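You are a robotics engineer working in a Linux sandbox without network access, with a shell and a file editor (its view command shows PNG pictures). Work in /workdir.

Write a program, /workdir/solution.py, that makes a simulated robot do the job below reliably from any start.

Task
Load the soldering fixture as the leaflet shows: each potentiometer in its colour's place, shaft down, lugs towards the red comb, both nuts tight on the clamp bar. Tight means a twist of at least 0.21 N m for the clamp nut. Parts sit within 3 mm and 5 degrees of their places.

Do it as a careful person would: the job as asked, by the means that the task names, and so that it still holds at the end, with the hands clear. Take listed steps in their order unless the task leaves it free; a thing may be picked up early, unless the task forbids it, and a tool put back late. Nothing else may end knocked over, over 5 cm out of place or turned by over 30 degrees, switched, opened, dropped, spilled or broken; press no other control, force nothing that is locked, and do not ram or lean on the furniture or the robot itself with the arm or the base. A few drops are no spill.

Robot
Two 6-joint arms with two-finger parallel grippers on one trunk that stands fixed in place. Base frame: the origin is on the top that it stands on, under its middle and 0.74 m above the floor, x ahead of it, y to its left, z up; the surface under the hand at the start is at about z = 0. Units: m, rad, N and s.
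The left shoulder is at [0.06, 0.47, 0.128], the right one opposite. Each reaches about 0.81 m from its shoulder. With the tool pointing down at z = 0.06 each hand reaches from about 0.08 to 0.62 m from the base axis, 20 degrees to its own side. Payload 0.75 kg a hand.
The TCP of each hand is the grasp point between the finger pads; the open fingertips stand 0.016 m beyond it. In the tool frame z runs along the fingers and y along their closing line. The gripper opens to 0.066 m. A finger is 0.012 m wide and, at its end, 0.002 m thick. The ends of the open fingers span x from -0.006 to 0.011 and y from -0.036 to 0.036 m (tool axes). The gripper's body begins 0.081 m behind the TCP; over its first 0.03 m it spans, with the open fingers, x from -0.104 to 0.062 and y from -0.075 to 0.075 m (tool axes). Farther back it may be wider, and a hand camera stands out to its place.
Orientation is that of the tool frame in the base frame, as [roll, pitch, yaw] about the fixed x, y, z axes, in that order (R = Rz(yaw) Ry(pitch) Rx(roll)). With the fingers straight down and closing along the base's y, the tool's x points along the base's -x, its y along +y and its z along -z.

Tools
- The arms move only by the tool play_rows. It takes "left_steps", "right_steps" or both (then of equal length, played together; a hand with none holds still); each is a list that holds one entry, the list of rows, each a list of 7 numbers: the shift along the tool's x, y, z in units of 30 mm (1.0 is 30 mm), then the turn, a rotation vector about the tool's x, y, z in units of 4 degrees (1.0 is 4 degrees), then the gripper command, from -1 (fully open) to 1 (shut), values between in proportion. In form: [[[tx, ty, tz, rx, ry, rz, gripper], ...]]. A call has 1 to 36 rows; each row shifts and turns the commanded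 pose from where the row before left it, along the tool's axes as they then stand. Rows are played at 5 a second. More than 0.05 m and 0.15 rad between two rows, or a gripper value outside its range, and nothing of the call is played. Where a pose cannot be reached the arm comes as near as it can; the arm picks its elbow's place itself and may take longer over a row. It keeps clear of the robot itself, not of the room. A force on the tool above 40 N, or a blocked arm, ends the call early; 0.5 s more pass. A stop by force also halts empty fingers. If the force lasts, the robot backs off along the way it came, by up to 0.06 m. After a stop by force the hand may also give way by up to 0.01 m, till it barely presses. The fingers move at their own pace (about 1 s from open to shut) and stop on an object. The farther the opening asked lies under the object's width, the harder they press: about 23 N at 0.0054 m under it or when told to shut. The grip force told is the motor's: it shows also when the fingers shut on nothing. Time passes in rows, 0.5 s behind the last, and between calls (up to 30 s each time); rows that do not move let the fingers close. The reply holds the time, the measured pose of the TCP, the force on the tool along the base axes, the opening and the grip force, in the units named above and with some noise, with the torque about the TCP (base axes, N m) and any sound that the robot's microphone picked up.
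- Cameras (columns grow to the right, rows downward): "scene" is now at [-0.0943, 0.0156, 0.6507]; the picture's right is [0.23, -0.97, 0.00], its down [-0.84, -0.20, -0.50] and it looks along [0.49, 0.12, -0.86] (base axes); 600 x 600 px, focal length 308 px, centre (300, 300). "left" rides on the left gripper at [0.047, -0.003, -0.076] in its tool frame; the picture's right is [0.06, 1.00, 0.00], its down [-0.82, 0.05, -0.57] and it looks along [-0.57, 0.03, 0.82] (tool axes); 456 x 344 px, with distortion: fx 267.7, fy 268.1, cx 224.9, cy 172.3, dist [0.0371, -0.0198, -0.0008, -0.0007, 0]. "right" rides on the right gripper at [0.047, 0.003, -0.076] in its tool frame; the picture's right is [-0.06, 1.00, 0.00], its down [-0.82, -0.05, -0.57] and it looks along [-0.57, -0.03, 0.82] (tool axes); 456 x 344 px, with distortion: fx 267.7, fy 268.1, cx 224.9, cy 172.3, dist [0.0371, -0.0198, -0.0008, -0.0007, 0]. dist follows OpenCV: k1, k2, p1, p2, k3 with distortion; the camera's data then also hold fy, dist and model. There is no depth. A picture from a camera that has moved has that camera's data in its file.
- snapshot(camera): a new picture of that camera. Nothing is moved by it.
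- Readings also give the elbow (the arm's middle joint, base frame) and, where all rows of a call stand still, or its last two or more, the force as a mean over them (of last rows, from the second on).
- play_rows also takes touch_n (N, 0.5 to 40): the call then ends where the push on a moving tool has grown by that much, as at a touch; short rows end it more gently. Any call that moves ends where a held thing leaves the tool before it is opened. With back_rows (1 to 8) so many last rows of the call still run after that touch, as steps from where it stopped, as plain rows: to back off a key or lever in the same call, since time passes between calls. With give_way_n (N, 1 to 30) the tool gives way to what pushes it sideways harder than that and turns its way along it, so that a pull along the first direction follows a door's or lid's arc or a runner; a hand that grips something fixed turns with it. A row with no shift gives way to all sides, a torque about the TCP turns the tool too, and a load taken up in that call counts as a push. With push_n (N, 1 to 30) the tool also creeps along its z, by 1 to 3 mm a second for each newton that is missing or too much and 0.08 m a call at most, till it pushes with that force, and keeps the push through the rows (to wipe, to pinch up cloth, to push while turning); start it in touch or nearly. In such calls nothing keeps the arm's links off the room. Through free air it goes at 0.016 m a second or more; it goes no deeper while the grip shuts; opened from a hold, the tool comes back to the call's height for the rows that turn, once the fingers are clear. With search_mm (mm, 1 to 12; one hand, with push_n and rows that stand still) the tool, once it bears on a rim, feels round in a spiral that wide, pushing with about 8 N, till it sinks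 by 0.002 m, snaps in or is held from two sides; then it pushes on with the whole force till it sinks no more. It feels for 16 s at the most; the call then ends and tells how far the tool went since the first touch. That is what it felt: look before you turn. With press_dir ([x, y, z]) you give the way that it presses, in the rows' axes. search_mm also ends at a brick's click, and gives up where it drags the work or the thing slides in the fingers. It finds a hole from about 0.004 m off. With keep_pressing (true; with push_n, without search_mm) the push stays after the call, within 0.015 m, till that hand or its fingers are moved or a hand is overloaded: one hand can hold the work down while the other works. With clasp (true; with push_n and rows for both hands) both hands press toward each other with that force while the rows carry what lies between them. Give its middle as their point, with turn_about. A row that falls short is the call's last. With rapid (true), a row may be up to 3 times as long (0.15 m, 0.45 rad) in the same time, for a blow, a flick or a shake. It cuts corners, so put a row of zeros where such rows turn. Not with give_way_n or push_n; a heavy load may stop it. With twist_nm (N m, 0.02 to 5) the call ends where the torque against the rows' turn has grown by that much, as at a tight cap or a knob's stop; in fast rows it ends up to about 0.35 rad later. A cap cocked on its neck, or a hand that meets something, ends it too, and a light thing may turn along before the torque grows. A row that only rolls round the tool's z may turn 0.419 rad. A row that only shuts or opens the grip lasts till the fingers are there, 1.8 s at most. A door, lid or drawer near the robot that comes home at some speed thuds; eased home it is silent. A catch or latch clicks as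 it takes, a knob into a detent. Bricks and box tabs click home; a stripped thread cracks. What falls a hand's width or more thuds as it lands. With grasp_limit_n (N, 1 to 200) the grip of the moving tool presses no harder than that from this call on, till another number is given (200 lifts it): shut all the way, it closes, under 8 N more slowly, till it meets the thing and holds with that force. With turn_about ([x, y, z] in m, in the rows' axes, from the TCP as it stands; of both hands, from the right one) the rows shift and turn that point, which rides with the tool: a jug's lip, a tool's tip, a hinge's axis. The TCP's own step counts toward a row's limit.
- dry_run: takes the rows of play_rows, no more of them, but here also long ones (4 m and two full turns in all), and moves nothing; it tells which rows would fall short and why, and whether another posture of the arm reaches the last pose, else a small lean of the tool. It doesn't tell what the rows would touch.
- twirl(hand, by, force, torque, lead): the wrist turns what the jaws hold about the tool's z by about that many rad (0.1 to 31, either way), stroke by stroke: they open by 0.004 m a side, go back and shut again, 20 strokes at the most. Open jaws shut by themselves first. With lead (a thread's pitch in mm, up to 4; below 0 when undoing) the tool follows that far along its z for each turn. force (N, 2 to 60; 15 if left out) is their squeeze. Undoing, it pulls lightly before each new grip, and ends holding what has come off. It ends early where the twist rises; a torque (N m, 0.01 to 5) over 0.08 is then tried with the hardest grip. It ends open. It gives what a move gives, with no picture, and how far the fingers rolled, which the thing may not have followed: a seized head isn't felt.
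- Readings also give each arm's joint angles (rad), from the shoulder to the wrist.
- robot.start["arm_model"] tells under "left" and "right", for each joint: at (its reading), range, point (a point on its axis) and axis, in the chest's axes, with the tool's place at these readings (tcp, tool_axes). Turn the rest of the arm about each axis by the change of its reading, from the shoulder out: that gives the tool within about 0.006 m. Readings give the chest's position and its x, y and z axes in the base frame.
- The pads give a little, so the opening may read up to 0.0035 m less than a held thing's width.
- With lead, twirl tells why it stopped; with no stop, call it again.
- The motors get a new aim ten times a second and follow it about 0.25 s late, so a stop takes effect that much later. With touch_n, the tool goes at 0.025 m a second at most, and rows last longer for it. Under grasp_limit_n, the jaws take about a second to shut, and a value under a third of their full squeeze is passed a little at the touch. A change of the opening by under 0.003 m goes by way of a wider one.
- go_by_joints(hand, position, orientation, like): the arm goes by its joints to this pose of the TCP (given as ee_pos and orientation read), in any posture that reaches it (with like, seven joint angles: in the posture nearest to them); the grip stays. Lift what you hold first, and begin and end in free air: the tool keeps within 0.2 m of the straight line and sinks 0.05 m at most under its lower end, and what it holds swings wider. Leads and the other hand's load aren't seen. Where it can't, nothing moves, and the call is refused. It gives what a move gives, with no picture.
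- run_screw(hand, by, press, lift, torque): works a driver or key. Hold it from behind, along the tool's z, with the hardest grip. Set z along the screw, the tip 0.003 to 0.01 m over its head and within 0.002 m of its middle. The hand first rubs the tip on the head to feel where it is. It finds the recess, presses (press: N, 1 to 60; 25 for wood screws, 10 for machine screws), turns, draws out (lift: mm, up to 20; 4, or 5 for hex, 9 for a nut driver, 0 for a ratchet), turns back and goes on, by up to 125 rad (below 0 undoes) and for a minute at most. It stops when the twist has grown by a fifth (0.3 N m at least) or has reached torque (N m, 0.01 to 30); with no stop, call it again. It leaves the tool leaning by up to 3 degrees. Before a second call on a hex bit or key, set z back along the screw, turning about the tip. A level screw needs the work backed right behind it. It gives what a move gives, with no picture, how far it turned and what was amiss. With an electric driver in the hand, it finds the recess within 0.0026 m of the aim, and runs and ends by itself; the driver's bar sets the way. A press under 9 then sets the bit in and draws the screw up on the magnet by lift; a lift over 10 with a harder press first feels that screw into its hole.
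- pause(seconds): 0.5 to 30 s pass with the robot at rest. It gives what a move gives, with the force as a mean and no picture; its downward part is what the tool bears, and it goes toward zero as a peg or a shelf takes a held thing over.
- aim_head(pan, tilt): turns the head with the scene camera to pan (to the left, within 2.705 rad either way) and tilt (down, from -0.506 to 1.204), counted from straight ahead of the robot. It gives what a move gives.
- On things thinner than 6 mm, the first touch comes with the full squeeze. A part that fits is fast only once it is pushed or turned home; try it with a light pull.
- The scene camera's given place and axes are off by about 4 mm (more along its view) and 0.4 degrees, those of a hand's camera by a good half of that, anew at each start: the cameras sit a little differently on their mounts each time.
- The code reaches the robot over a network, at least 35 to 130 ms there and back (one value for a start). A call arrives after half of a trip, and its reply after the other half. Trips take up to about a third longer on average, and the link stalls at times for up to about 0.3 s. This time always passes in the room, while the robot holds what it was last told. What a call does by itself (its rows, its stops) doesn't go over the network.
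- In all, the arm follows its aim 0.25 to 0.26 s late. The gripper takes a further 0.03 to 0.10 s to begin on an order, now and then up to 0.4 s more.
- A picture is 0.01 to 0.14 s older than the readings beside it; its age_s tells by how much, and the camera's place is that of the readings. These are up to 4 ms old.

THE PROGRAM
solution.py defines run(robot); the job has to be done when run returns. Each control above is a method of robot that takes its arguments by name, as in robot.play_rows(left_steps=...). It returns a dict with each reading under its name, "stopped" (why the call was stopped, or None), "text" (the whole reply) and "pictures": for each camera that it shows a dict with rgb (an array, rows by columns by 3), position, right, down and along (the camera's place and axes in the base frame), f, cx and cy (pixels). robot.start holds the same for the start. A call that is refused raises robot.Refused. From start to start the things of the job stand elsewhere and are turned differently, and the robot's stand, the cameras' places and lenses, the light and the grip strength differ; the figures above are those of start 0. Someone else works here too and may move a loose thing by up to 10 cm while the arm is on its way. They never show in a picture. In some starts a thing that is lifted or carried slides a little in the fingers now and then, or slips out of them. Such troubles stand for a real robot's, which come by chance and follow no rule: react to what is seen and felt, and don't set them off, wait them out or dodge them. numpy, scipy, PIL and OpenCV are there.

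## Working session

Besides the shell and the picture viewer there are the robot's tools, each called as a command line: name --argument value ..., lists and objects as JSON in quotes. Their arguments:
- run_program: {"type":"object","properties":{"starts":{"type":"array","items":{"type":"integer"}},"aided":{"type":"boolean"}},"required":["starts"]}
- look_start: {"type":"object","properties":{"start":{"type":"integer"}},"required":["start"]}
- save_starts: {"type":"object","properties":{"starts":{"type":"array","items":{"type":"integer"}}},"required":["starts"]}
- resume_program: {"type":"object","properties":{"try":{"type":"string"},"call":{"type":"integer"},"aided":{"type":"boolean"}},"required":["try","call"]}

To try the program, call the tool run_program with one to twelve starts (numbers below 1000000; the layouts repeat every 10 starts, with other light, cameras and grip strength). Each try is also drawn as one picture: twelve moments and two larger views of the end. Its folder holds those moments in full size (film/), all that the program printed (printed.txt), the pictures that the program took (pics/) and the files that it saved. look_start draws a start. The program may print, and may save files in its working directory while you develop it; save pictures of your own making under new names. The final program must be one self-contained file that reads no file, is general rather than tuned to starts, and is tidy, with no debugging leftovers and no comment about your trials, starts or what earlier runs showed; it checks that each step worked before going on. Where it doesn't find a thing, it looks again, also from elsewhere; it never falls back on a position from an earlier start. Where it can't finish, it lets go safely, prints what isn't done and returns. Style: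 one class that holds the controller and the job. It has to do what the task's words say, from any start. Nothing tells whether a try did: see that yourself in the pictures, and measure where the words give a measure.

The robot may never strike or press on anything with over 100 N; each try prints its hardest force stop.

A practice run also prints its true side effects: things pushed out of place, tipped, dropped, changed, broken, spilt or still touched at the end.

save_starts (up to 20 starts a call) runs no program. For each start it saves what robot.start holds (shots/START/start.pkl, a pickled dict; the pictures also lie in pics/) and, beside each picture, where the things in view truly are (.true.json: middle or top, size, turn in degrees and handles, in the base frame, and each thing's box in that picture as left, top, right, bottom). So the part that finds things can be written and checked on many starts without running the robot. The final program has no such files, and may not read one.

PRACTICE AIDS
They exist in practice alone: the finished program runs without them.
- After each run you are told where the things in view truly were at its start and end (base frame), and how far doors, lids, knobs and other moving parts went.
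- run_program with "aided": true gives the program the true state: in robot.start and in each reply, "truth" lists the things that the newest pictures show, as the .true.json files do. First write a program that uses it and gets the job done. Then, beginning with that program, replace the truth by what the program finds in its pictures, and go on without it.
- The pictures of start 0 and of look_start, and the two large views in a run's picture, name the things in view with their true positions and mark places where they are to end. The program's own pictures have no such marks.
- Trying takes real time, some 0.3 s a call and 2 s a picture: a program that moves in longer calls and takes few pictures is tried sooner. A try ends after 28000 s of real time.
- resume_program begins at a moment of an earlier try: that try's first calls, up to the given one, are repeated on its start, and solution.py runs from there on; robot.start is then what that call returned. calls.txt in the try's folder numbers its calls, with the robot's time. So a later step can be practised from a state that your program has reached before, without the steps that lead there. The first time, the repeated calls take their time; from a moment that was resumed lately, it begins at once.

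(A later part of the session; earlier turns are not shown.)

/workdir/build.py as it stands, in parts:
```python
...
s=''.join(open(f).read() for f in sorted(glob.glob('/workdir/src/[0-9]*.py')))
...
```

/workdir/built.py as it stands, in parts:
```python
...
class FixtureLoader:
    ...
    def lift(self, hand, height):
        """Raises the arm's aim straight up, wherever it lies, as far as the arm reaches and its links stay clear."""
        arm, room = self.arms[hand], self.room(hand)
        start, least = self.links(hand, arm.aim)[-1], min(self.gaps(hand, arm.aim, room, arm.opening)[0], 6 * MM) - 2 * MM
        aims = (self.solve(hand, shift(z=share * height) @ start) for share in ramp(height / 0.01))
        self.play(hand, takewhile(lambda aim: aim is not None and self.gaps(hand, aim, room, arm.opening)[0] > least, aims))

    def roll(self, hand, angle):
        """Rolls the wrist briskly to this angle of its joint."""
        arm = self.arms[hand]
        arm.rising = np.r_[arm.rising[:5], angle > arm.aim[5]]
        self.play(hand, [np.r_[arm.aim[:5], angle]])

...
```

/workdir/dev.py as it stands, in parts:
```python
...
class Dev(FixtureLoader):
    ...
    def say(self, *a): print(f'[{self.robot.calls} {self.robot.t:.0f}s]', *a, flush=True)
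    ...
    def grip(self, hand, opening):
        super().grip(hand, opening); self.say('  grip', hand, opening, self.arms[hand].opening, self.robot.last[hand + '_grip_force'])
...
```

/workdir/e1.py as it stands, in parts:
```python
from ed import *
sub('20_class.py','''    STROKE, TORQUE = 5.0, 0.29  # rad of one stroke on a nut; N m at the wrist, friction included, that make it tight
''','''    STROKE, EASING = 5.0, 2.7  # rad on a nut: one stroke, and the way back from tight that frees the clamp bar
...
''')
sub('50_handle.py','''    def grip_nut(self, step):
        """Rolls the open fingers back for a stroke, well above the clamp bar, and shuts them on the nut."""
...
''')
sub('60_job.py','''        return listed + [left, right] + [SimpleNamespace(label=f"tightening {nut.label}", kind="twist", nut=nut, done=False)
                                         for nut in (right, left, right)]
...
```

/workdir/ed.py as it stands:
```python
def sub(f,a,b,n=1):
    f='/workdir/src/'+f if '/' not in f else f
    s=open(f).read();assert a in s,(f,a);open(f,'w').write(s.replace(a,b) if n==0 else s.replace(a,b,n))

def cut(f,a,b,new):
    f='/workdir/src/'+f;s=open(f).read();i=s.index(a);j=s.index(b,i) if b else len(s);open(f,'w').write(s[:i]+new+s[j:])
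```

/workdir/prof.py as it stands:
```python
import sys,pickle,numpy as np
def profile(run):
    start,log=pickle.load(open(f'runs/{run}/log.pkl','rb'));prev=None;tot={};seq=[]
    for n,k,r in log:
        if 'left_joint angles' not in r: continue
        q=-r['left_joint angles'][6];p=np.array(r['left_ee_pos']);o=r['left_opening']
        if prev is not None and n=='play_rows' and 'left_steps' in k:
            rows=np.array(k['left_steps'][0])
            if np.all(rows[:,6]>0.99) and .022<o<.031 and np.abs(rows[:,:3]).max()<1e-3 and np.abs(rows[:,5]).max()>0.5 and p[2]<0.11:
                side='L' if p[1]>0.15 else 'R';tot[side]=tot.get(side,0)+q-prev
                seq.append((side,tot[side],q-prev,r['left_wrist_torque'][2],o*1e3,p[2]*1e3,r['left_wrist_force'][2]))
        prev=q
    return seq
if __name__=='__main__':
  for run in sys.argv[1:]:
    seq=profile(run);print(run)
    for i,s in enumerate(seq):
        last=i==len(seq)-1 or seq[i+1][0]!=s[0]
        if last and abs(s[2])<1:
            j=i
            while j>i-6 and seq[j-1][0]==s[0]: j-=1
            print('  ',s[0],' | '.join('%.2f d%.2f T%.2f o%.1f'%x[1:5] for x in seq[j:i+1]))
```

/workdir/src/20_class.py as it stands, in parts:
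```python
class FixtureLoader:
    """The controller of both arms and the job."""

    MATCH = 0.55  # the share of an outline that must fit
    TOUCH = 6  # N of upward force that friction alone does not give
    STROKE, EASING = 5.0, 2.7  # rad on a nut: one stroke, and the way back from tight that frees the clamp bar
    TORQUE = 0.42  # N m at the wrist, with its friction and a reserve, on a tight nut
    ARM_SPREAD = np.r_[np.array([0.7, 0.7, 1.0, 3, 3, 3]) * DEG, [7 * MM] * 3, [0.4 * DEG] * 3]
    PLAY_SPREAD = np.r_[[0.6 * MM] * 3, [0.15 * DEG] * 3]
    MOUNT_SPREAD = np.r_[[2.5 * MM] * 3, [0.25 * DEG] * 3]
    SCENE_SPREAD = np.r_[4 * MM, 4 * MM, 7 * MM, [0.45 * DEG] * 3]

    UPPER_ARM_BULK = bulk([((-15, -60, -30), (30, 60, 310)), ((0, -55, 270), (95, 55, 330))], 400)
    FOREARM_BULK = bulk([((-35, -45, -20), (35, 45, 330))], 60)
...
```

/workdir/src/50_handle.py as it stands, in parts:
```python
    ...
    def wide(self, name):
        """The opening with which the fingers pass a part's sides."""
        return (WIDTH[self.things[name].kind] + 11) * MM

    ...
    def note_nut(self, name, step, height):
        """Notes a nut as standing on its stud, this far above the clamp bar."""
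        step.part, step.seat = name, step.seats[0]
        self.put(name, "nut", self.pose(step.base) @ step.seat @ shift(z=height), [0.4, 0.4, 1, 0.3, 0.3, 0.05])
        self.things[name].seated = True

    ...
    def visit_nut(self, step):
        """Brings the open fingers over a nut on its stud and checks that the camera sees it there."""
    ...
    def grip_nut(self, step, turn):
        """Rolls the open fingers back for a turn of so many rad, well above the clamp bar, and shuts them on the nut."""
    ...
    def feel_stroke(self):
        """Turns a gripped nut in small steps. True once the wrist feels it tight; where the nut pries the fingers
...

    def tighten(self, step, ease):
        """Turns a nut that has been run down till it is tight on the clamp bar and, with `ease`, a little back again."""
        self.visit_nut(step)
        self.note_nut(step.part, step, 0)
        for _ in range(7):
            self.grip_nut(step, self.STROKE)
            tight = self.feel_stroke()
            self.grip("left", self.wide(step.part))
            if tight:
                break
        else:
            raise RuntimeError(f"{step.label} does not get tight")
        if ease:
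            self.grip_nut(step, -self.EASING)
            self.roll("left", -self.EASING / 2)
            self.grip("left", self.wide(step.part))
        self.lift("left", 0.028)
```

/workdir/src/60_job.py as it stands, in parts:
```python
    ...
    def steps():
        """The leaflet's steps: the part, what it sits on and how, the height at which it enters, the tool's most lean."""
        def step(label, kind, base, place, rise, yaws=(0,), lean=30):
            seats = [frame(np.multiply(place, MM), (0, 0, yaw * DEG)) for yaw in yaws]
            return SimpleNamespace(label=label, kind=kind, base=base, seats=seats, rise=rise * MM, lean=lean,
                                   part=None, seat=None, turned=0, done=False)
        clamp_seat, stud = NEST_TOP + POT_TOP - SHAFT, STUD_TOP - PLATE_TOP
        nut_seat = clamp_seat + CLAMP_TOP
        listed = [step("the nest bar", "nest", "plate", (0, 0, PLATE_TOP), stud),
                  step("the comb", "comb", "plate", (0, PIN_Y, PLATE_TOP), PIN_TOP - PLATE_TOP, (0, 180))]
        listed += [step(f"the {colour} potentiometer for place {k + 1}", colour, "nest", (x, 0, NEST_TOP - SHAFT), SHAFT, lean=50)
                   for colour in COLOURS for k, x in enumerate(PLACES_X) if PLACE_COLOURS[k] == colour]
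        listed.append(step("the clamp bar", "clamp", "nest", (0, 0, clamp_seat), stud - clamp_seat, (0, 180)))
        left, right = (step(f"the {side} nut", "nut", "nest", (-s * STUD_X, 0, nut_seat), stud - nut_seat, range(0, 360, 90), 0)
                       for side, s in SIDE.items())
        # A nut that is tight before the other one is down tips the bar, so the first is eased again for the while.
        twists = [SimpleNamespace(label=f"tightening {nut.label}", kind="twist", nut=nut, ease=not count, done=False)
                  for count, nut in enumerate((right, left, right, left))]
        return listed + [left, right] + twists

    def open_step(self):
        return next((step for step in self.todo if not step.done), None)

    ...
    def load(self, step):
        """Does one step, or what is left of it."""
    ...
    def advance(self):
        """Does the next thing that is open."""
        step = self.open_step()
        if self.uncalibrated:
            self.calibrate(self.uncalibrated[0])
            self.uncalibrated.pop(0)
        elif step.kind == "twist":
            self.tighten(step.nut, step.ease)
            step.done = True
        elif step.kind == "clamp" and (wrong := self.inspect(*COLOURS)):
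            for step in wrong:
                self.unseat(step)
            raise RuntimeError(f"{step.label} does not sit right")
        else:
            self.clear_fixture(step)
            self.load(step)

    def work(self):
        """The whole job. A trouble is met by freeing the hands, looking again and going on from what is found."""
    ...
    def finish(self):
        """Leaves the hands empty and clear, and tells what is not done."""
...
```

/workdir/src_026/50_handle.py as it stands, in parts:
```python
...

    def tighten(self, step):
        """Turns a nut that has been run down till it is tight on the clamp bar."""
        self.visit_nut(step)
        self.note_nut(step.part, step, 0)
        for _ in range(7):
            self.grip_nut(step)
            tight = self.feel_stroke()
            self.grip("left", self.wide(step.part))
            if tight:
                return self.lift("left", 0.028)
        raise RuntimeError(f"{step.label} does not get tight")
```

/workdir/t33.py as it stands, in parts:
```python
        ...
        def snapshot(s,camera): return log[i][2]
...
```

```bash
cd /workdir && cat > eng.py <<'EOF'
import sys,pickle,numpy as np
def show(run):
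    start,log=pickle.load(open(f'runs/{run}/log.pkl','rb'));seen=set();L=[(n,k,r) for n,k,r in log if 'left_joint angles' in r]
    for i,(n,k,r) in enumerate(L):
        p=np.array(r['left_ee_pos']);o=r['left_opening']
        if n=='play_rows' and 'left_steps' in k:
            rows=np.array(k['left_steps'][0])
            if np.all(rows[:,6]>0.99) and .022<o<.031 and np.abs(rows[:,:3]).max()<1e-3 and np.abs(rows[:,5]).max()>0.5 and p[2]<0.11:
                side='L' if p[1]>.15 else 'R'
                if side in seen: continue
                seen.add(side)
                print(run,side,' | '.join('z%.2f F%.0f,%.0f,%.0f q%.2f o%.1f'%(x['left_ee_pos'][2]*1e3,*x['left_wrist_force'],-x['left_joint angles'][6],x['left_opening']*1e3) for _,_,x in L[i-2:i+2]), [l for l in r['text'].splitlines() if 'ound' in l or 'heard' in l])
for run in sys.argv[1:]: show(run)
EOF
python eng.py 026_start31 027_start31 030_start31 026_start35 026_start40 025_start25 025_start30 026_start32 026_start33 026_start34 026_start36 026_start37 026_start39
```

```text
026_start31 L z93.10 F0,-0,2 q-2.20 o29.1 | z87.80 F-1,2,19 q-2.20 o29.1 | z86.00 F-2,1,9 q2.48 o29.1 | z86.20 F5,-4,-20 q2.49 o29.1 []
026_start31 R z91.50 F1,-4,-1 q-2.73 o27.2 | z88.30 F-0,0,11 q-2.72 o27.2 | z85.70 F-0,-1,9 q2.48 o26.9 | z85.90 F1,-6,-17 q2.50 o26.9 []
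027_start31 L z91.50 F-1,0,2 q-2.21 o29.1 | z87.90 F-1,2,19 q-2.21 o29.1 | z86.20 F-1,0,10 q2.47 o29.1 | z87.10 F5,-5,-19 q2.48 o29.1 []
030_start31 R z88.20 F0,-0,2 q-2.71 o29.1 | z85.20 F-1,1,16 q-2.71 o29.1 | z84.00 F0,2,9 q2.48 o29.1 | z84.10 F3,-7,-12 q2.49 o29.1 []
026_start35 L z95.00 F0,-1,1 q-2.18 o28.6 | z89.80 F-1,1,15 q-2.19 o27.7 | z88.60 F-0,2,5 q2.48 o27.4 | z89.20 F4,-3,-22 q2.48 o27.2 []
026_start35 R z98.00 F-2,2,0 q-2.62 o27.4 | z90.30 F5,-6,3 q-2.62 o27.4 | z89.50 F2,-4,-6 q2.49 o26.9 | z89.70 F0,0,-21 q2.49 o26.9 []
026_start40 L z90.20 F-1,0,0 q-2.25 o28.7 | z86.00 F-3,0,16 q-2.26 o28.7 | z84.70 F-1,-0,9 q2.49 o28.7 | z84.70 F4,-4,-22 q2.51 o28.6 []
026_start40 R z91.30 F0,-1,1 q-2.68 o26.7 | z87.80 F0,-1,14 q-2.67 o26.7 | z86.40 F-0,-1,5 q2.49 o26.7 | z86.50 F-2,4,0 q2.50 o26.7 []
025_start25 L z93.30 F-0,-1,2 q-2.16 o27.7 | z89.60 F-3,2,18 q-2.17 o26.9 | z87.70 F1,1,14 q2.48 o26.9 | z88.10 F4,-3,-17 q2.48 o26.9 []
025_start25 R z95.50 F-4,7,-2 q-2.63 o28.1 | z91.20 F4,-6,1 q-2.63 o27.9 | z91.30 F1,-2,-10 q2.48 o27.9 | z91.40 F-2,1,-25 q2.50 o27.7 []
025_start30 L z92.90 F0,-1,1 q-1.74 o28.3 | z87.50 F-1,0,12 q-1.73 o26.6 | z86.30 F4,-2,2 q2.48 o26.9 | z86.30 F4,-2,-19 q2.48 o26.9 []
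025_start30 R z94.00 F3,-5,-0 q-2.68 o26.6 | z86.60 F-3,6,1 q-2.68 o26.6 | z85.90 F0,1,6 q2.48 o26.9 | z86.00 F-2,5,-7 q2.49 o26.6 []
026_start32 L z89.10 F2,-2,-1 q-2.30 o26.9 | z85.40 F-2,3,12 q-2.31 o26.9 | z84.20 F0,2,6 q2.48 o26.9 | z84.50 F7,-5,-22 q2.49 o26.9 []
026_start32 R z88.00 F3,-6,0 q-2.74 o26.9 | z84.80 F-4,9,3 q-2.73 o26.9 | z83.40 F-3,3,4 q2.49 o26.9 | z83.50 F4,-8,-19 q2.50 o26.9 []
026_start33 L z91.00 F2,-1,1 q-2.31 o26.9 | z87.20 F-1,3,14 q-2.33 o26.9 | z85.80 F4,2,5 q2.48 o26.8 | z85.90 F7,-3,-27 q2.50 o26.8 []
026_start33 R z92.10 F4,-7,0 q-2.74 o27.5 | z89.60 F-3,9,2 q-2.74 o26.9 | z88.60 F-1,3,4 q2.48 o26.8 | z88.60 F-3,6,-3 q2.49 o26.8 []
026_start34 L z93.50 F0,-1,2 q-2.17 o28.2 | z89.30 F-5,4,17 q-2.18 o28.2 | z87.40 F-5,2,13 q2.49 o26.9 | z87.50 F0,-3,-20 q2.50 o26.9 []
026_start34 R z93.10 F4,-7,0 q-2.60 o26.9 | z88.70 F-5,9,-1 q-2.60 o26.9 | z87.60 F1,-1,5 q2.49 o26.9 | z87.70 F-4,8,-6 q2.50 o26.9 []
026_start36 L z92.20 F-1,0,0 q-2.19 o28.5 | z88.90 F0,0,14 q-2.18 o28.5 | z87.40 F-3,0,5 q2.49 o28.5 | z88.10 F4,-6,-16 q2.49 o28.1 []
026_start36 R z88.40 F-3,7,-2 q-2.64 o28.9 | z86.00 F4,-8,1 q-2.64 o28.9 | z85.50 F2,-4,1 q2.48 o28.9 | z90.50 F-4,5,-22 q2.50 o28.9 []
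026_start37 L z91.80 F1,0,2 q-2.06 o28.2 | z87.10 F-4,1,16 q-2.05 o26.9 | z86.20 F-2,-0,10 q2.48 o26.9 | z86.40 F5,-2,-18 q2.49 o26.9 []
026_start37 R z93.00 F3,-3,-2 q-2.56 o26.9 | z88.60 F-3,2,7 q-2.54 o26.9 | z86.50 F-4,2,9 q2.49 o26.9 | z86.60 F1,-4,-16 q2.50 o26.9 []
026_start39 L z92.60 F3,-1,0 q-2.19 o28.8 | z88.10 F-4,1,14 q-2.20 o28.8 | z87.20 F-2,-0,7 q2.49 o28.8 | z87.90 F4,-5,-26 q2.50 o28.8 []
026_start39 R z91.90 F3,-8,-0 q-2.63 o28.8 | z88.30 F-3,8,7 q-2.63 o28.8 | z86.90 F1,1,12 q2.48 o28.8 | z87.00 F-2,5,-2 q2.49 o28.8 []
```

```bash
cd /workdir && cat > e2.py <<'EOF'
from ed import *
sub('20_class.py','STROKE, EASING = 5.0, 2.7','STROKE, EASING = 5.0, 1.5')
cut('50_handle.py','    def tighten(self, step, ease):',None,'''    def tighten(self, step):
        """Turns a nut that has been run down till it is tight on the clamp bar. Returns how far the wrist rolled."""
        self.visit_nut(step)
        self.note_nut(step.part, step, 0)
        for strokes in range(7):
            self.grip_nut(step, self.STROKE)
            tight = self.feel_stroke()
            self.grip("left", self.wide(step.part))
            if tight:
                return (strokes + 0.5) * self.STROKE + self.arms["left"].aim[5]
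        raise RuntimeError(f"{step.label} does not get tight")

    def tighten_both(self, nuts):
        """Tightens the nuts in turn till one stays as it is. The first tips the bar, so it is eased for the second."""
        self.tighten(nuts[0])
        self.grip_nut(nuts[0], -self.EASING)
        self.roll("left", -self.EASING / 2)
        self.grip("left", self.wide(nuts[0].part))
        for count in range(1, 8):
            self.lift("left", 0.028)
            if self.tighten(nuts[count % 2]) < 1.2 and count > 2:
                return self.lift("left", 0.028)
        raise RuntimeError("the nuts do not stay tight")
''')
cut('60_job.py','        # A nut that is tight before','    def open_step','''        return listed + [left, right, SimpleNamespace(label="tightening the nuts", kind="twist", nuts=(right, left), done=False)]

''')
sub('60_job.py','self.tighten(step.nut, step.ease)','self.tighten_both(step.nuts)')
EOF
python e2.py && cat > nutt.py <<'EOF'
def RESUME(robot):
    t=robot.start['t'];import glob
    for f in glob.glob('/workdir/runs/026_start*/cp_*.pkl'):
        d=pickle.load(open(f,'rb'))[2];q=d['arms']['left']
        if sum(s.done for s in d['todo'])==13 and np.abs(q.signs*np.array(robot.start['left_joint angles'])[q.joints]-q.q).max()<0.003: print(f);return f
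def truth(L,tag):
    r=L.robot.snapshot(camera='scene');r2=L.robot.snapshot(camera='left')
    L.say('TRUTH',tag,sorted({(t['name'][6:],tuple(t['centre']),t['yaw'],t.get('tilt'),tuple(t['foot_top_z'])) for t in r.get('truth',[])+r2.get('truth',[]) if 'clamp' in t['name']}))
_t=Dev.tighten
def tt(self,step):
    r=_t(self,step);truth(self,'%s %.2f'%(step.label,r));return r
Dev.tighten=tt
def experiment(L):
    left,right=[s for s in L.todo if s.kind=='nut']
    L.todo=[s for s in L.todo if s.kind!='twist']+[L.steps()[-1]];L.todo[-1].nuts=(right,left)
    truth(L,'begin');L.work();L.finish()
EOF
python build.py dev.py nutt.py; grep -H "advance 13" runs/026_start*/printed.txt
```

```text
runs/026_start31/printed.txt:[583 954s] CHECKPOINT advance 13 583
runs/026_start32/printed.txt:[631 1156s] CHECKPOINT advance 13 631
runs/026_start33/printed.txt:[595 1037s] CHECKPOINT advance 13 595
runs/026_start34/printed.txt:[680 1180s] CHECKPOINT advance 13 680
runs/026_start35/printed.txt:[692 1198s] CHECKPOINT advance 13 692
runs/026_start36/printed.txt:[648 1160s] CHECKPOINT advance 13 648
runs/026_start37/printed.txt:[571 993s] CHECKPOINT advance 13 571
runs/026_start39/printed.txt:[545 977s] CHECKPOINT advance 13 545
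runs/026_start40/printed.txt:[534 928s] CHECKPOINT advance 13 534
```

resume_program --try "026_start31" --call 583 --aided true

```text
start 31: the program ran to its end; ended at 1128 s after 162 calls; force stops 0; side effects: none; picture: runs/035_start31/film.png
truly, at the start (base frame, m): nest bar middle [0.224, -0.045, 0.013], turned 4.0 degrees; clamp bar middle [0.252, -0.11, 0.007], turned 0.0 degrees; lead comb middle [0.315, -0.159, 0.014], turned -4.0 degrees; green potentiometer middle [0.193, 0.241, 0.016], turned -79.0 degrees; green potentiometer middle [0.412, 0.235, 0.016], turned -93.0 degrees; blue potentiometer middle [0.292, 0.531, 0.016], turned 51.0 degrees; green potentiometer middle [0.197, 0.316, 0.016], turned 99.0 degrees; blue potentiometer middle [0.348, 0.576, 0.016], turned -82.0 degrees; blue potentiometer middle [0.154, 0.377, 0.016], turned 43.0 degrees; green potentiometer middle [0.199, 0.165, 0.016], turned -40.0 degrees; blue potentiometer middle [0.377, 0.332, 0.016], turned -28.0 degrees; clamp nut middle [0.375, 0.018, 0.008], turned -26.0 degrees; clamp nut middle [0.364, 0.128, 0.008], turned 135.0 degrees; thumb nut middle [0.403, -0.418, 0.008], turned 90.0 degrees; thumb nut middle [0.338, -0.418, 0.008], turned 90.0 degrees; potentiometer rack middle [0.288, 0.455, 0.012], turned -90.0 degrees
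truly, at the end (base frame, m): nest bar middle [0.299, 0.18, 0.025], turned -90.0 degrees; clamp bar middle [0.299, 0.18, 0.053], turned -90.0 degrees; lead comb middle [0.233, 0.18, 0.026], turned -90.0 degrees; blue potentiometer middle [0.292, 0.134, 0.03], turned -90.0 degrees; green potentiometer middle [0.293, 0.102, 0.03], turned -90.0 degrees; blue potentiometer middle [0.293, 0.071, 0.03], turned -90.0 degrees; clamp nut middle [0.298, 0.038, 0.067], turned 134.0 degrees; clamp nut middle [0.298, 0.322, 0.067], turned -135.0 degrees; spacer middle [0.273, -0.418, 0.017], turned 90.0 degrees; potentiometer rack middle [0.288, 0.455, 0.012], turned -90.0 degrees; thumb nut middle [0.338, -0.418, 0.008], turned 90.0 degrees; dimmer board middle [0.308, -0.315, 0.029], turned 0.0 degrees; thumb nut middle [0.403, -0.418, 0.008], turned 90.0 degrees; spacer middle [0.208, -0.418, 0.017], turned 90.0 degrees; dimmer panel middle [0.398, -0.61, 0.024], turned -90.0 degrees; dimmer case middle [0.243, -0.61, 0.032], turned -90.0 degrees
The fixture is loaded and both nuts are tight.
```

resume_program --try "026_start35" --call 692 --aided true

```text
start 35: the program ran to its end; ended at 1383 s after 173 calls; force stops 0; side effects: none; picture: runs/036_start35/film.png
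truly, at the start (base frame, m): nest bar middle [0.321, -0.101, 0.013], turned -3.0 degrees; clamp bar middle [0.33, -0.146, 0.007], turned -180.0 degrees; lead comb middle [0.36, -0.234, 0.014], turned 24.0 degrees; green potentiometer middle [0.179, 0.236, 0.016], turned -158.0 degrees; green potentiometer middle [0.341, 0.517, 0.016], turned -62.0 degrees; blue potentiometer middle [0.448, 0.172, 0.016], turned 20.0 degrees; green potentiometer middle [0.35, 0.308, 0.016], turned 143.0 degrees; blue potentiometer middle [0.173, 0.3, 0.016], turned -22.0 degrees; blue potentiometer middle [0.476, 0.366, 0.016], turned 170.0 degrees; green potentiometer middle [0.387, 0.034, 0.016], turned -58.0 degrees; blue potentiometer middle [0.399, 0.113, 0.016], turned -57.0 degrees; clamp nut middle [0.168, 0.129, 0.008], turned -9.0 degrees; clamp nut middle [0.471, 0.062, 0.008], turned -13.0 degrees; potentiometer rack middle [0.338, 0.405, 0.012], turned -90.0 degrees; dimmer board middle [0.358, -0.365, 0.029], turned 0.0 degrees; fixture leaflet middle [0.626, 0.146, 0.133], turned -91.0 degrees
truly, at the end (base frame, m): nest bar middle [0.348, 0.13, 0.025], turned -90.0 degrees; clamp bar middle [0.349, 0.129, 0.053], turned 90.0 degrees; lead comb middle [0.283, 0.13, 0.026], turned -90.0 degrees; blue potentiometer middle [0.342, 0.115, 0.03], turned -91.0 degrees; green potentiometer middle [0.343, 0.145, 0.03], turned -90.0 degrees; blue potentiometer middle [0.343, 0.083, 0.03], turned -90.0 degrees; blue potentiometer middle [0.343, 0.021, 0.03], turned -90.0 degrees; green potentiometer middle [0.343, 0.053, 0.03], turned -90.0 degrees; clamp nut middle [0.348, 0.272, 0.067], turned 118.0 degrees; clamp nut middle [0.348, -0.012, 0.067], turned 78.0 degrees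; potentiometer rack middle [0.338, 0.405, 0.012], turned -90.0 degrees; spacer middle [0.323, -0.468, 0.017], turned 90.0 degrees; dimmer board middle [0.358, -0.365, 0.029], turned 0.0 degrees; spacer middle [0.258, -0.468, 0.017], turned 90.0 degrees; thumb nut middle [0.388, -0.468, 0.008], turned 90.0 degrees; thumb nut middle [0.453, -0.468, 0.008], turned 90.0 degrees
The fixture is loaded and both nuts are tight.
```

```bash
cd /workdir; cat > st.py <<'EOF'
import sys,re
for r in sys.argv[1:]:
    print(r)
    for l in open(f'runs/{r}/out.txt'):
        if 'STROKE' in l: w=l.split();print('  ',*w[:4],len(w)-4,*w[4:][-9:])
        elif 'TRUTH' in l: print('  ',re.sub(r"[(),'\[\]]",'',l.strip()))
        elif l.startswith(('trouble','   !!','Trace')): print('  ',l.strip()[:200])
EOF
python st.py 035_start31 036_start35
```

```text
035_start31
   585 0s TRUTH begin bar 0.298 0.18 0.053 -90.0 0 0.046 0.06 nut 0.298 0.038 0.068 -127.0 0 0.061 0.076 nut 0.298 0.322 0.069 -22.0 0 0.061 0.076
   [614 984s] STROKE False 22 0.06/26.9 0.01/26.9 0.07/26.9 0.02/26.9 0.04/26.9 0.03/26.9 0.06/26.9 0.05/26.9 0.04/26.9
   [644 1013s] STROKE True 22 0.03/26.9 0.05/26.9 0.06/26.9 0.06/26.9 0.10/26.9 0.16/26.9 0.26/26.9 0.39/26.9 0.45/26.9
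   647 1014s TRUTH the right nut 9.85 bar 0.298 0.18 0.053 -90.0 0 0.046 0.061 nut 0.298 0.038 0.067 51.0 0 0.059 0.075 nut 0.298 0.322 0.069 -22.0 0 0.061 0.076
   [686 1057s] STROKE False 22 0.04/28.5 0.07/28.5 -0.01/28.5 0.03/28.5 0.05/28.5 0.04/28.5 0.07/28.5 0.06/28.5 0.09/28.5
   [710 1081s] STROKE True 18 0.17/28.8 0.17/28.8 0.19/28.8 0.23/28.8 0.17/27.2 0.23/26.9 0.25/26.9 0.27/26.9 0.40/27.5
   713 1082s TRUTH the left nut 9.00 bar 0.299 0.18 0.053 -90.0 0 0.046 0.06 nut 0.298 0.038 0.067 134.0 0 0.06 0.075 nut 0.298 0.322 0.067 -135.0 0 0.06 0.075
   [722 1095s] STROKE True 2 0.37/27.2 0.47/28.2
   725 1096s TRUTH the right nut 0.44 bar 0.299 0.18 0.053 -90.0 0 0.046 0.06 nut 0.298 0.038 0.067 134.0 0 0.06 0.075 nut 0.298 0.322 0.067 -135.0 0 0.06 0.075
   [733 1112s] STROKE True 1 0.41/28.8
   736 1114s TRUTH the left nut 0.23 bar 0.299 0.18 0.053 -90.0 0 0.046 0.06 nut 0.298 0.038 0.067 134.0 0 0.06 0.075 nut 0.298 0.322 0.067 -135.0 0 0.06 0.075
036_start35
   694 0s TRUTH begin bar 0.348 0.129 0.053 90.0 0 0.046 0.06 nut 0.348 -0.012 0.068 -106.0 0 0.061 0.076
   [724 1231s] STROKE False 22 0.04/28.6 0.04/28.6 0.07/28.6 0.04/28.6 0.06/28.6 0.05/28.6 0.04/28.6 0.00/28.6 0.05/28.6
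   [744 1252s] STROKE True 15 0.03/27.4 0.04/27.4 0.01/27.4 0.07/27.4 0.10/27.4 0.20/27.4 0.33/27.4 0.42/27.4 0.55/27.7
   747 1253s TRUTH the right nut 8.32 bar 0.348 0.129 0.054 90.0 0 0.046 0.061 nut 0.348 -0.012 0.067 150.0 0 0.06 0.075
   [784 1294s] STROKE False 22 0.04/28.0 0.00/28.0 0.04/28.0 0.04/28.0 0.03/28.0 -0.01/28.0 -0.01/28.0 0.03/28.0 -0.01/28.0
   [810 1320s] STROKE True 19 0.08/26.9 0.06/26.9 0.05/26.9 0.07/26.9 0.07/26.9 0.10/26.9 0.21/26.9 0.34/26.9 0.47/26.9
   813 1321s TRUTH the left nut 9.20 bar 0.349 0.129 0.053 90.0 0 0.046 0.06 nut 0.348 -0.012 0.067 -134.0 0 0.06 0.075 nut 0.348 0.272 0.067 119.0 0 0.06 0.075
   [838 1349s] STROKE True 13 0.19/26.9 0.20/26.9 0.19/26.9 0.25/26.9 0.27/26.9 0.35/26.9 0.36/26.9 0.40/26.9 0.46/26.9
   841 1350s TRUTH the right nut 2.86 bar 0.349 0.129 0.053 90.0 0 0.046 0.06 nut 0.348 -0.012 0.067 78.0 0 0.06 0.075
   [853 1367s] STROKE True 2 0.34/26.9 0.47/28.0
   856 1368s TRUTH the left nut 0.44 bar 0.349 0.129 0.053 90.0 0 0.046 0.06 nut 0.348 -0.012 0.067 78.0 0 0.06 0.075 nut 0.348 0.272 0.067 118.0 0 0.06 0.075
```

resume_program --try "026_start36" --call 648 --aided true

```text
start 36: the program ran to its end; ended at 1344 s after 175 calls; force stops 0; side effects: none; picture: runs/037_start36/film.png
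truly, at the start (base frame, m): nest bar middle [0.307, -0.072, 0.013], turned 7.0 degrees; clamp bar middle [0.323, -0.14, 0.007], turned 2.0 degrees; lead comb middle [0.287, -0.215, 0.014], turned -1.0 degrees; green potentiometer middle [0.451, 0.31, 0.016], turned 14.0 degrees; green potentiometer middle [0.097, 0.157, 0.016], turned 153.0 degrees; blue potentiometer middle [0.167, 0.332, 0.016], turned -28.0 degrees; green potentiometer middle [0.441, 0.018, 0.016], turned 0.0 degrees; blue potentiometer middle [0.505, 0.413, 0.016], turned -91.0 degrees; blue potentiometer middle [0.396, 0.321, 0.016], turned 41.0 degrees; green potentiometer middle [0.447, 0.198, 0.016], turned 35.0 degrees; blue potentiometer middle [0.242, 0.496, 0.016], turned 176.0 degrees; clamp nut middle [0.433, 0.094, 0.008], turned -96.0 degrees; clamp nut middle [0.198, 0.16, 0.008], turned 136.0 degrees; thumb nut middle [0.388, -0.468, 0.008], turned 90.0 degrees; spacer middle [0.323, -0.468, 0.017], turned 90.0 degrees; thumb nut middle [0.453, -0.468, 0.008], turned 90.0 degrees
truly, at the end (base frame, m): nest bar middle [0.348, 0.129, 0.025], turned -90.0 degrees; clamp bar middle [0.348, 0.131, 0.053], turned -90.0 degrees; lead comb middle [0.283, 0.13, 0.026], turned -90.0 degrees; green potentiometer middle [0.342, 0.207, 0.03], turned -89.0 degrees; green potentiometer middle [0.343, 0.052, 0.03], turned -89.0 degrees; blue potentiometer middle [0.342, 0.114, 0.03], turned -90.0 degrees; green potentiometer middle [0.342, 0.145, 0.03], turned -90.0 degrees; blue potentiometer middle [0.343, 0.02, 0.03], turned -90.0 degrees; blue potentiometer middle [0.343, 0.083, 0.03], turned -90.0 degrees; green potentiometer middle [0.342, 0.237, 0.03], turned -89.0 degrees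; blue potentiometer middle [0.342, 0.176, 0.03], turned -90.0 degrees; clamp nut middle [0.348, 0.272, 0.067], turned 82.0 degrees; clamp nut middle [0.348, -0.012, 0.067], turned -42.0 degrees; potentiometer rack middle [0.338, 0.405, 0.012], turned -90.0 degrees; dimmer board middle [0.358, -0.365, 0.029], turned 0.0 degrees; spacer middle [0.323, -0.468, 0.017], turned 90.0 degrees
The fixture is loaded and both nuts are tight.
```

resume_program --try "026_start32" --call 631 --aided true

```text
start 32: the program ran to its end; ended at 1334 s after 165 calls; force stops 0; side effects: none; picture: runs/038_start32/film.png
truly, at the start (base frame, m): nest bar middle [0.404, -0.125, 0.013], turned 0.0 degrees; clamp bar middle [0.349, -0.182, 0.007], turned -5.0 degrees; lead comb middle [0.34, -0.265, 0.014], turned 169.0 degrees; green potentiometer middle [0.335, 0.329, 0.016], turned -86.0 degrees; green potentiometer middle [0.198, 0.544, 0.016], turned -38.0 degrees; blue potentiometer middle [0.44, 0.184, 0.016], turned 149.0 degrees; green potentiometer middle [0.451, 0.461, 0.016], turned 59.0 degrees; blue potentiometer middle [0.162, 0.268, 0.016], turned 48.0 degrees; blue potentiometer middle [0.092, 0.336, 0.016], turned 16.0 degrees; green potentiometer middle [0.19, 0.143, 0.016], turned -56.0 degrees; blue potentiometer middle [0.43, 0.312, 0.016], turned 55.0 degrees; clamp nut middle [0.327, -0.067, 0.008], turned -106.0 degrees; clamp nut middle [0.395, 0.019, 0.008], turned -21.0 degrees; potentiometer rack middle [0.288, 0.405, 0.012], turned -90.0 degrees; fixture leaflet middle [0.578, 0.136, 0.133], turned -88.0 degrees; dimmer board middle [0.308, -0.365, 0.029], turned 0.0 degrees
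truly, at the end (base frame, m): nest bar middle [0.299, 0.129, 0.025], turned -90.0 degrees; clamp bar middle [0.299, 0.13, 0.053], turned 90.0 degrees; lead comb middle [0.233, 0.13, 0.026], turned 90.0 degrees; green potentiometer middle [0.292, 0.207, 0.03], turned -90.0 degrees; green potentiometer middle [0.293, 0.052, 0.03], turned -90.0 degrees; blue potentiometer middle [0.293, 0.175, 0.03], turned -90.0 degrees; green potentiometer middle [0.293, 0.144, 0.03], turned -90.0 degrees; blue potentiometer middle [0.293, 0.114, 0.03], turned -90.0 degrees; blue potentiometer middle [0.293, 0.02, 0.03], turned -90.0 degrees; green potentiometer middle [0.293, 0.238, 0.03], turned -90.0 degrees; blue potentiometer middle [0.293, 0.082, 0.03], turned -90.0 degrees; clamp nut middle [0.298, -0.012, 0.067], turned 74.0 degrees; clamp nut middle [0.298, 0.272, 0.067], turned 158.0 degrees; dimmer board middle [0.308, -0.365, 0.029], turned 0.0 degrees; potentiometer rack middle [0.288, 0.405, 0.012], turned -90.0 degrees; spacer middle [0.273, -0.468, 0.017], turned 90.0 degrees
The fixture is loaded and both nuts are tight.
```

```bash
cd /workdir; python st.py 037_start36 038_start32; python prof.py 037_start36 038_start32 | cut -c1-200
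```

```text
037_start36
   650 0s TRUTH begin bar 0.347 0.13 0.053 -90.0 0 0.046 0.06 nut 0.348 -0.012 0.069 87.0 0 0.061 0.076 nut 0.348 0.272 0.069 -173.0 0 0.061 0.076
   [681 1192s] STROKE False 22 0.03/28.5 0.04/28.5 0.07/28.5 0.02/28.5 0.02/28.5 0.05/28.5 0.09/28.5 0.02/28.5 0.03/28.5
   [709 1218s] STROKE False 22 0.06/28.9 0.05/28.9 0.05/28.9 0.08/28.9 0.08/28.9 0.09/28.9 0.12/28.9 0.23/28.9 0.10/27.3
   [719 1230s] STROKE True 4 0.13/26.9 0.25/26.9 0.33/26.9 0.51/26.9
   722 1231s TRUTH the right nut 10.89 bar 0.348 0.13 0.053 -90.0 0 0.046 0.061 nut 0.348 -0.012 0.067 -122.0 0 0.059 0.075 nut 0.348 0.272 0.069 -172.0 0 0.061 0.076
   [759 1268s] STROKE False 22 0.00/28.5 0.05/28.5 0.00/28.5 0.02/28.5 0.08/28.5 0.05/28.5 0.07/28.5 0.10/28.5 0.08/28.5
   [781 1289s] STROKE True 16 0.12/27.7 0.16/27.7 0.16/27.7 0.20/27.7 0.22/27.7 0.17/27.7 0.24/27.7 0.27/27.7 0.51/28.5
   784 1291s TRUTH the left nut 8.54 bar 0.348 0.131 0.053 -90.0 0 0.046 0.06 nut 0.348 -0.012 0.067 -42.0 0 0.06 0.075 nut 0.348 0.272 0.067 82.0 0 0.06 0.075
   [798 1309s] STROKE True 2 0.31/26.9 0.51/27.7
   801 1310s TRUTH the right nut 0.44 bar 0.348 0.131 0.053 -90.0 0 0.046 0.06 nut 0.348 -0.012 0.067 -42.0 0 0.06 0.075
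   [810 1326s] STROKE True 1 0.57/27.7
   813 1328s TRUTH the left nut 0.20 bar 0.348 0.131 0.053 -90.0 0 0.046 0.06 nut 0.348 -0.012 0.067 -42.0 0 0.06 0.075 nut 0.348 0.272 0.067 82.0 0 0.06 0.075
038_start32
   633 0s TRUTH begin bar 0.298 0.13 0.053 90.0 0 0.046 0.06 nut 0.298 -0.012 0.068 145.0 0 0.061 0.076 nut 0.298 0.272 0.069 -88.0 0 0.061 0.076
   [666 1192s] STROKE False 22 0.05/26.9 0.00/26.9 0.04/26.9 0.02/26.9 0.04/26.9 0.00/26.9 0.01/26.9 0.04/26.9 0.07/26.9
   [693 1217s] STROKE True 20 0.05/26.9 0.04/26.9 0.08/26.9 0.08/26.9 0.16/26.9 0.17/26.9 0.31/26.9 0.38/26.9 0.49/26.9
   696 1218s TRUTH the right nut 9.39 bar 0.298 0.13 0.053 90.0 0 0.046 0.061 nut 0.298 -0.012 0.067 -12.0 0 0.059 0.075 nut 0.298 0.272 0.069 -86.0 0 0.061 0.076
   [733 1258s] STROKE False 22 0.03/28.7 0.07/28.7 0.02/28.7 0.04/28.7 0.09/28.7 0.09/28.7 0.10/28.7 0.05/28.7 0.09/28.7
   [755 1280s] STROKE True 16 0.14/27.6 0.15/27.6 0.14/27.6 0.15/27.6 0.16/27.6 0.20/27.6 0.20/27.6 0.23/27.6 0.50/28.3
   758 1282s TRUTH the left nut 8.55 bar 0.299 0.13 0.053 90.0 0 0.046 0.06 nut 0.298 -0.012 0.067 75.0 0 0.06 0.075 nut 0.298 0.272 0.067 158.0 0 0.06 0.075
   [772 1299s] STROKE True 3 0.19/28.0 0.34/26.9 0.40/27.6
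   775 1301s TRUTH the right nut 0.66 bar 0.299 0.13 0.053 90.0 0 0.046 0.06 nut 0.298 -0.012 0.067 74.0 0 0.06 0.075 nut 0.298 0.272 0.067 158.0 0 0.06 0.075
   [784 1317s] STROKE True 1 0.51/26.9
   787 1318s TRUTH the left nut 0.25 bar 0.299 0.13 0.053 90.0 0 0.046 0.06 nut 0.298 -0.012 0.067 74.0 0 0.06 0.075 nut 0.298 0.272 0.067 158.0 0 0.06 0.075
037_start36
   L 7.01 d0.22 T0.16 o27.7 | 7.23 d0.22 T0.20 o27.7 | 7.44 d0.21 T0.22 o27.7 | 7.67 d0.22 T0.17 o27.7 | 7.88 d0.22 T0.24 o27.7 | 8.10 d0.22 T0.27 o27.7 | 8.31 d0.21 T0.51 o28.5
   R 9.21 d0.19 T0.31 o26.9 | 9.42 d0.21 T0.51 o27.7
   L 8.48 d0.17 T0.57 o27.7
038_start32
   L 7.01 d0.22 T0.14 o27.6 | 7.23 d0.22 T0.15 o27.6 | 7.45 d0.22 T0.16 o27.6 | 7.67 d0.22 T0.20 o27.6 | 7.89 d0.22 T0.20 o27.6 | 8.11 d0.22 T0.23 o27.6 | 8.31 d0.20 T0.50 o28.3
   R 7.90 d0.20 T0.19 o28.0 | 8.10 d0.21 T0.34 o26.9 | 8.31 d0.21 T0.40 o27.6
   L 8.49 d0.18 T0.51 o26.9
```

```bash
cd /workdir && wc -l src/*.py && cat src/60_job.py
```

```text
   117 src/00_head.py
   194 src/10_shapes.py
   461 src/20_class.py
   253 src/25_find.py
   148 src/30_motion.py
   121 src/35_plan.py
   106 src/40_look.py
   449 src/50_handle.py
   206 src/60_job.py
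  2055 total

    # ------------------------------------------------------------------ the job

    @staticmethod
    def steps():
        """The leaflet's steps: the part, what it sits on and how, the height at which it enters, the tool's most lean."""
        def step(label, kind, base, place, rise, yaws=(0,), lean=30):
            seats = [frame(np.multiply(place, MM), (0, 0, yaw * DEG)) for yaw in yaws]
            return SimpleNamespace(label=label, kind=kind, base=base, seats=seats, rise=rise * MM, lean=lean,
                                   part=None, seat=None, turned=0, done=False)
        clamp_seat, stud = NEST_TOP + POT_TOP - SHAFT, STUD_TOP - PLATE_TOP
        nut_seat = clamp_seat + CLAMP_TOP
        listed = [step("the nest bar", "nest", "plate", (0, 0, PLATE_TOP), stud),
                  step("the comb", "comb", "plate", (0, PIN_Y, PLATE_TOP), PIN_TOP - PLATE_TOP, (0, 180))]
        listed += [step(f"the {colour} potentiometer for place {k + 1}", colour, "nest", (x, 0, NEST_TOP - SHAFT), SHAFT, lean=50)
                   for colour in COLOURS for k, x in enumerate(PLACES_X) if PLACE_COLOURS[k] == colour]
        listed.append(step("the clamp bar", "clamp", "nest", (0, 0, clamp_seat), stud - clamp_seat, (0, 180)))
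        left, right = (step(f"the {side} nut", "nut", "nest", (-s * STUD_X, 0, nut_seat), stud - nut_seat, range(0, 360, 90), 0)
                       for side, s in SIDE.items())
        return listed + [left, right, SimpleNamespace(label="tightening the nuts", kind="twist", nuts=(right, left), done=False)]

    def open_step(self):
        return next((step for step in self.todo if not step.done), None)

    def find_fixture(self):
        """Finds the fixture and all about it, if need be with the arms out of the way and the head turned."""
        start = self.note(self.robot.start)
        for hand in SIDE:
            self.fit_fingers(self.make_view(hand, start["pictures"][hand]))
        view = self.make_view("scene", start["pictures"]["scene"])
        gazes = [(0.25, 0.85), (-0.15, 1.05), (0.65, 1.05), (0.25, 1.05)]
        while not self.find_block(view, "plate"):
            if not gazes:
                raise RuntimeError("the fixture's plate is not in sight")
            self.park_both()
            pan, tilt = gazes.pop()
            self.note(self.robot.aim_head(pan=pan, tilt=tilt))
            view = self.view("scene")
        self.put("plate", "plate", self.pose("plate"), [0] * 6)
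        self.find_leaflet(view)
        self.find_block(view, "rack")
        self.park_both()
        self.survey()

    def loose(self, *kinds):
        return [name for name in self.named(*kinds) if not self.things[name].seated]

    def tries(self, name):
        """How often a part has been gone for where it lies."""
        return sum(np.linalg.norm(place - self.pose(name)[:2, 3]) < 0.03 for place in self.tried)

    def choose(self, kind):
        """The loose part of a kind to take next: one that lies on the fixture, else one little tried and near."""
        if not self.loose(kind):
            self.seek(kind)
        name = min(self.loose(kind), key=lambda name: (self.tries(name) - 2 * self.on_fixture(name),
                                                       np.linalg.norm((self.pose(name) - self.tool("left"))[:2, 3])))
        self.tried.append(self.pose(name)[:2, 3])
        return name

    def fetch(self, step):
        """Takes up a part for a step, by way of the table if it must be turned over or handed across."""
        name = None
        for _ in range(10):
            if name not in self.things:
                name = self.choose(step.kind)
            if name in self.unexamined():
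                self.examine(name)
            if move := self.plan(name, step):
                self.pick(move.hand, name, move.grasp)
                if move.spot is None:
                    return name, move.seat
                self.put_down(name, move.spot)
            elif not (other := self.blocker(name, step)):
                self.grab(name)
            elif other in self.unexamined():
                self.examine(other)
            elif self.things[other].kind == step.kind and not self.tries(other):
                name = other
            else:
                self.move_aside(other)
        raise RuntimeError(f"{step.label} does not come to hand")

    def adopt(self, step):
        """Takes a loose part that a close look shows to sit on this step's seat as loaded."""
        for name in self.loose(step.kind):
            if name in self.things and self.on_fixture(name):
                self.examine(name)
                for seat in step.seats:
                    if self.sits(name, step, seat):
                        self.note_seated(name, step, seat)
                        return True
        return False

    def load(self, step):
        """Does one step, or what is left of it."""
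        if step.kind == "nut" and step.part:
            self.visit_nut(step)
        elif step.kind == "nut" or not self.adopt(step):
            name, seat = self.fetch(step)
            self.insert(name, step, seat)
            if step.kind == "nut":
                self.start_nut(name, step)
                self.grip("left", self.wide(name))
            else:
                self.seat(name, step, seat)
        if step.kind == "nut":
            self.run_down(step)
        step.done = True

    def inspect(self, *kinds):
        """Looks along the fixture from close by; returns the steps of these kinds whose parts do not sit right."""
        steps = [step for step in self.todo if step.kind in kinds]
        for step in steps:
            self.note_seated(step.part, step, step.seat)
        self.park("right")
        best = Counter()
        for x in (-95, 0, 95):
            self.face("left", apply(self.pose("plate"), (x * MM, 0, 0.04)), 0.16, (0, -30, 30, -60), skip=list(self.things))
            best |= self.look([self.view("left")])
        return [step for step in steps if best[step.part] < self.MATCH or not self.sits(step.part, step, step.seat)]

    def on_fixture(self, name):
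        x, y, _ = apply(inverse(self.pose("plate")) @ self.pose(name), self.shapes[self.things[name].kind].cloud).T / MM
        return np.any((np.abs(x) < 158) & (-76 < y) & (y < 22))

    def clear_fixture(self, step):
        """Takes loose parts that have come to lie on the fixture, and that this step has no use for, to the table."""
        for name in self.loose(*set(WIDTH) - {step.kind}):
            if name in self.things and self.on_fixture(name):
                self.move_aside(name)

    def free_hand(self, hand):
        """After a trouble: opens an empty hand, sets down what a hand still holds, and lifts it clear."""
        arm, name = self.arms[hand], self.load_of(hand)
        if name and arm.opening < 5 * MM:
            self.forget(name)
        elif name:
            self.set_aside(name)
        if arm.grip > 0.99:
            self.grip(hand, max(arm.opening + 0.008, 0.025))
        if (low := 0.11 - self.tool(hand)[2, 3]) > 0:
            self.lift(hand, low)

    def recover(self):
        """Frees both hands and looks over the bench anew."""
        self.note(self.robot.pause(seconds=1))
        for hand in SIDE:
            self.free_hand(hand)
        self.park_both()
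        self.survey()

    def advance(self):
        """Does the next thing that is open."""
        step = self.open_step()
        if self.uncalibrated:
            self.calibrate(self.uncalibrated[0])
            self.uncalibrated.pop(0)
        elif step.kind == "twist":
            self.tighten_both(step.nuts)
            step.done = True
        elif step.kind == "clamp" and (wrong := self.inspect(*COLOURS)):
            for step in wrong:
                self.unseat(step)
            raise RuntimeError(f"{step.label} does not sit right")
        else:
            self.clear_fixture(step)
            self.load(step)

    def work(self):
        """The whole job. A trouble is met by freeing the hands, looking again and going on from what is found."""
        troubles, upset = defaultdict(list), False
        self.find_fixture()
        while self.open_step() and len(self.setbacks) < 10:
            try:
                if upset:
                    self.recover()
                upset = False
                self.advance()
            except (RuntimeError, self.robot.Refused) as trouble:
                print("trouble:", trouble)
                troubles[sum(step.done for step in self.todo)].append(self.goal)
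                upset = True
            self.setbacks = troubles[sum(step.done for step in self.todo)]
        if not self.open_step():
            for step in self.inspect("clamp", "nut"):
                step.done = False

    def finish(self):
        """Leaves the hands empty and clear, and tells what is not done."""
        for action, hand in product((self.free_hand, self.park), ("right", "left")):
            try:
                action(hand)
            except (RuntimeError, self.robot.Refused) as trouble:
                print("trouble:", trouble)
        undone = dict.fromkeys(step.label for step in self.todo if not step.done)
        print("Not done: " + ", ".join(undone) if undone else "The fixture is loaded and both nuts are tight.")


def run(robot):
    loader = FixtureLoader(robot)
    try:
        loader.work()
    except (RuntimeError, robot.Refused) as trouble:
        print("trouble:", trouble)
    loader.finish()
```

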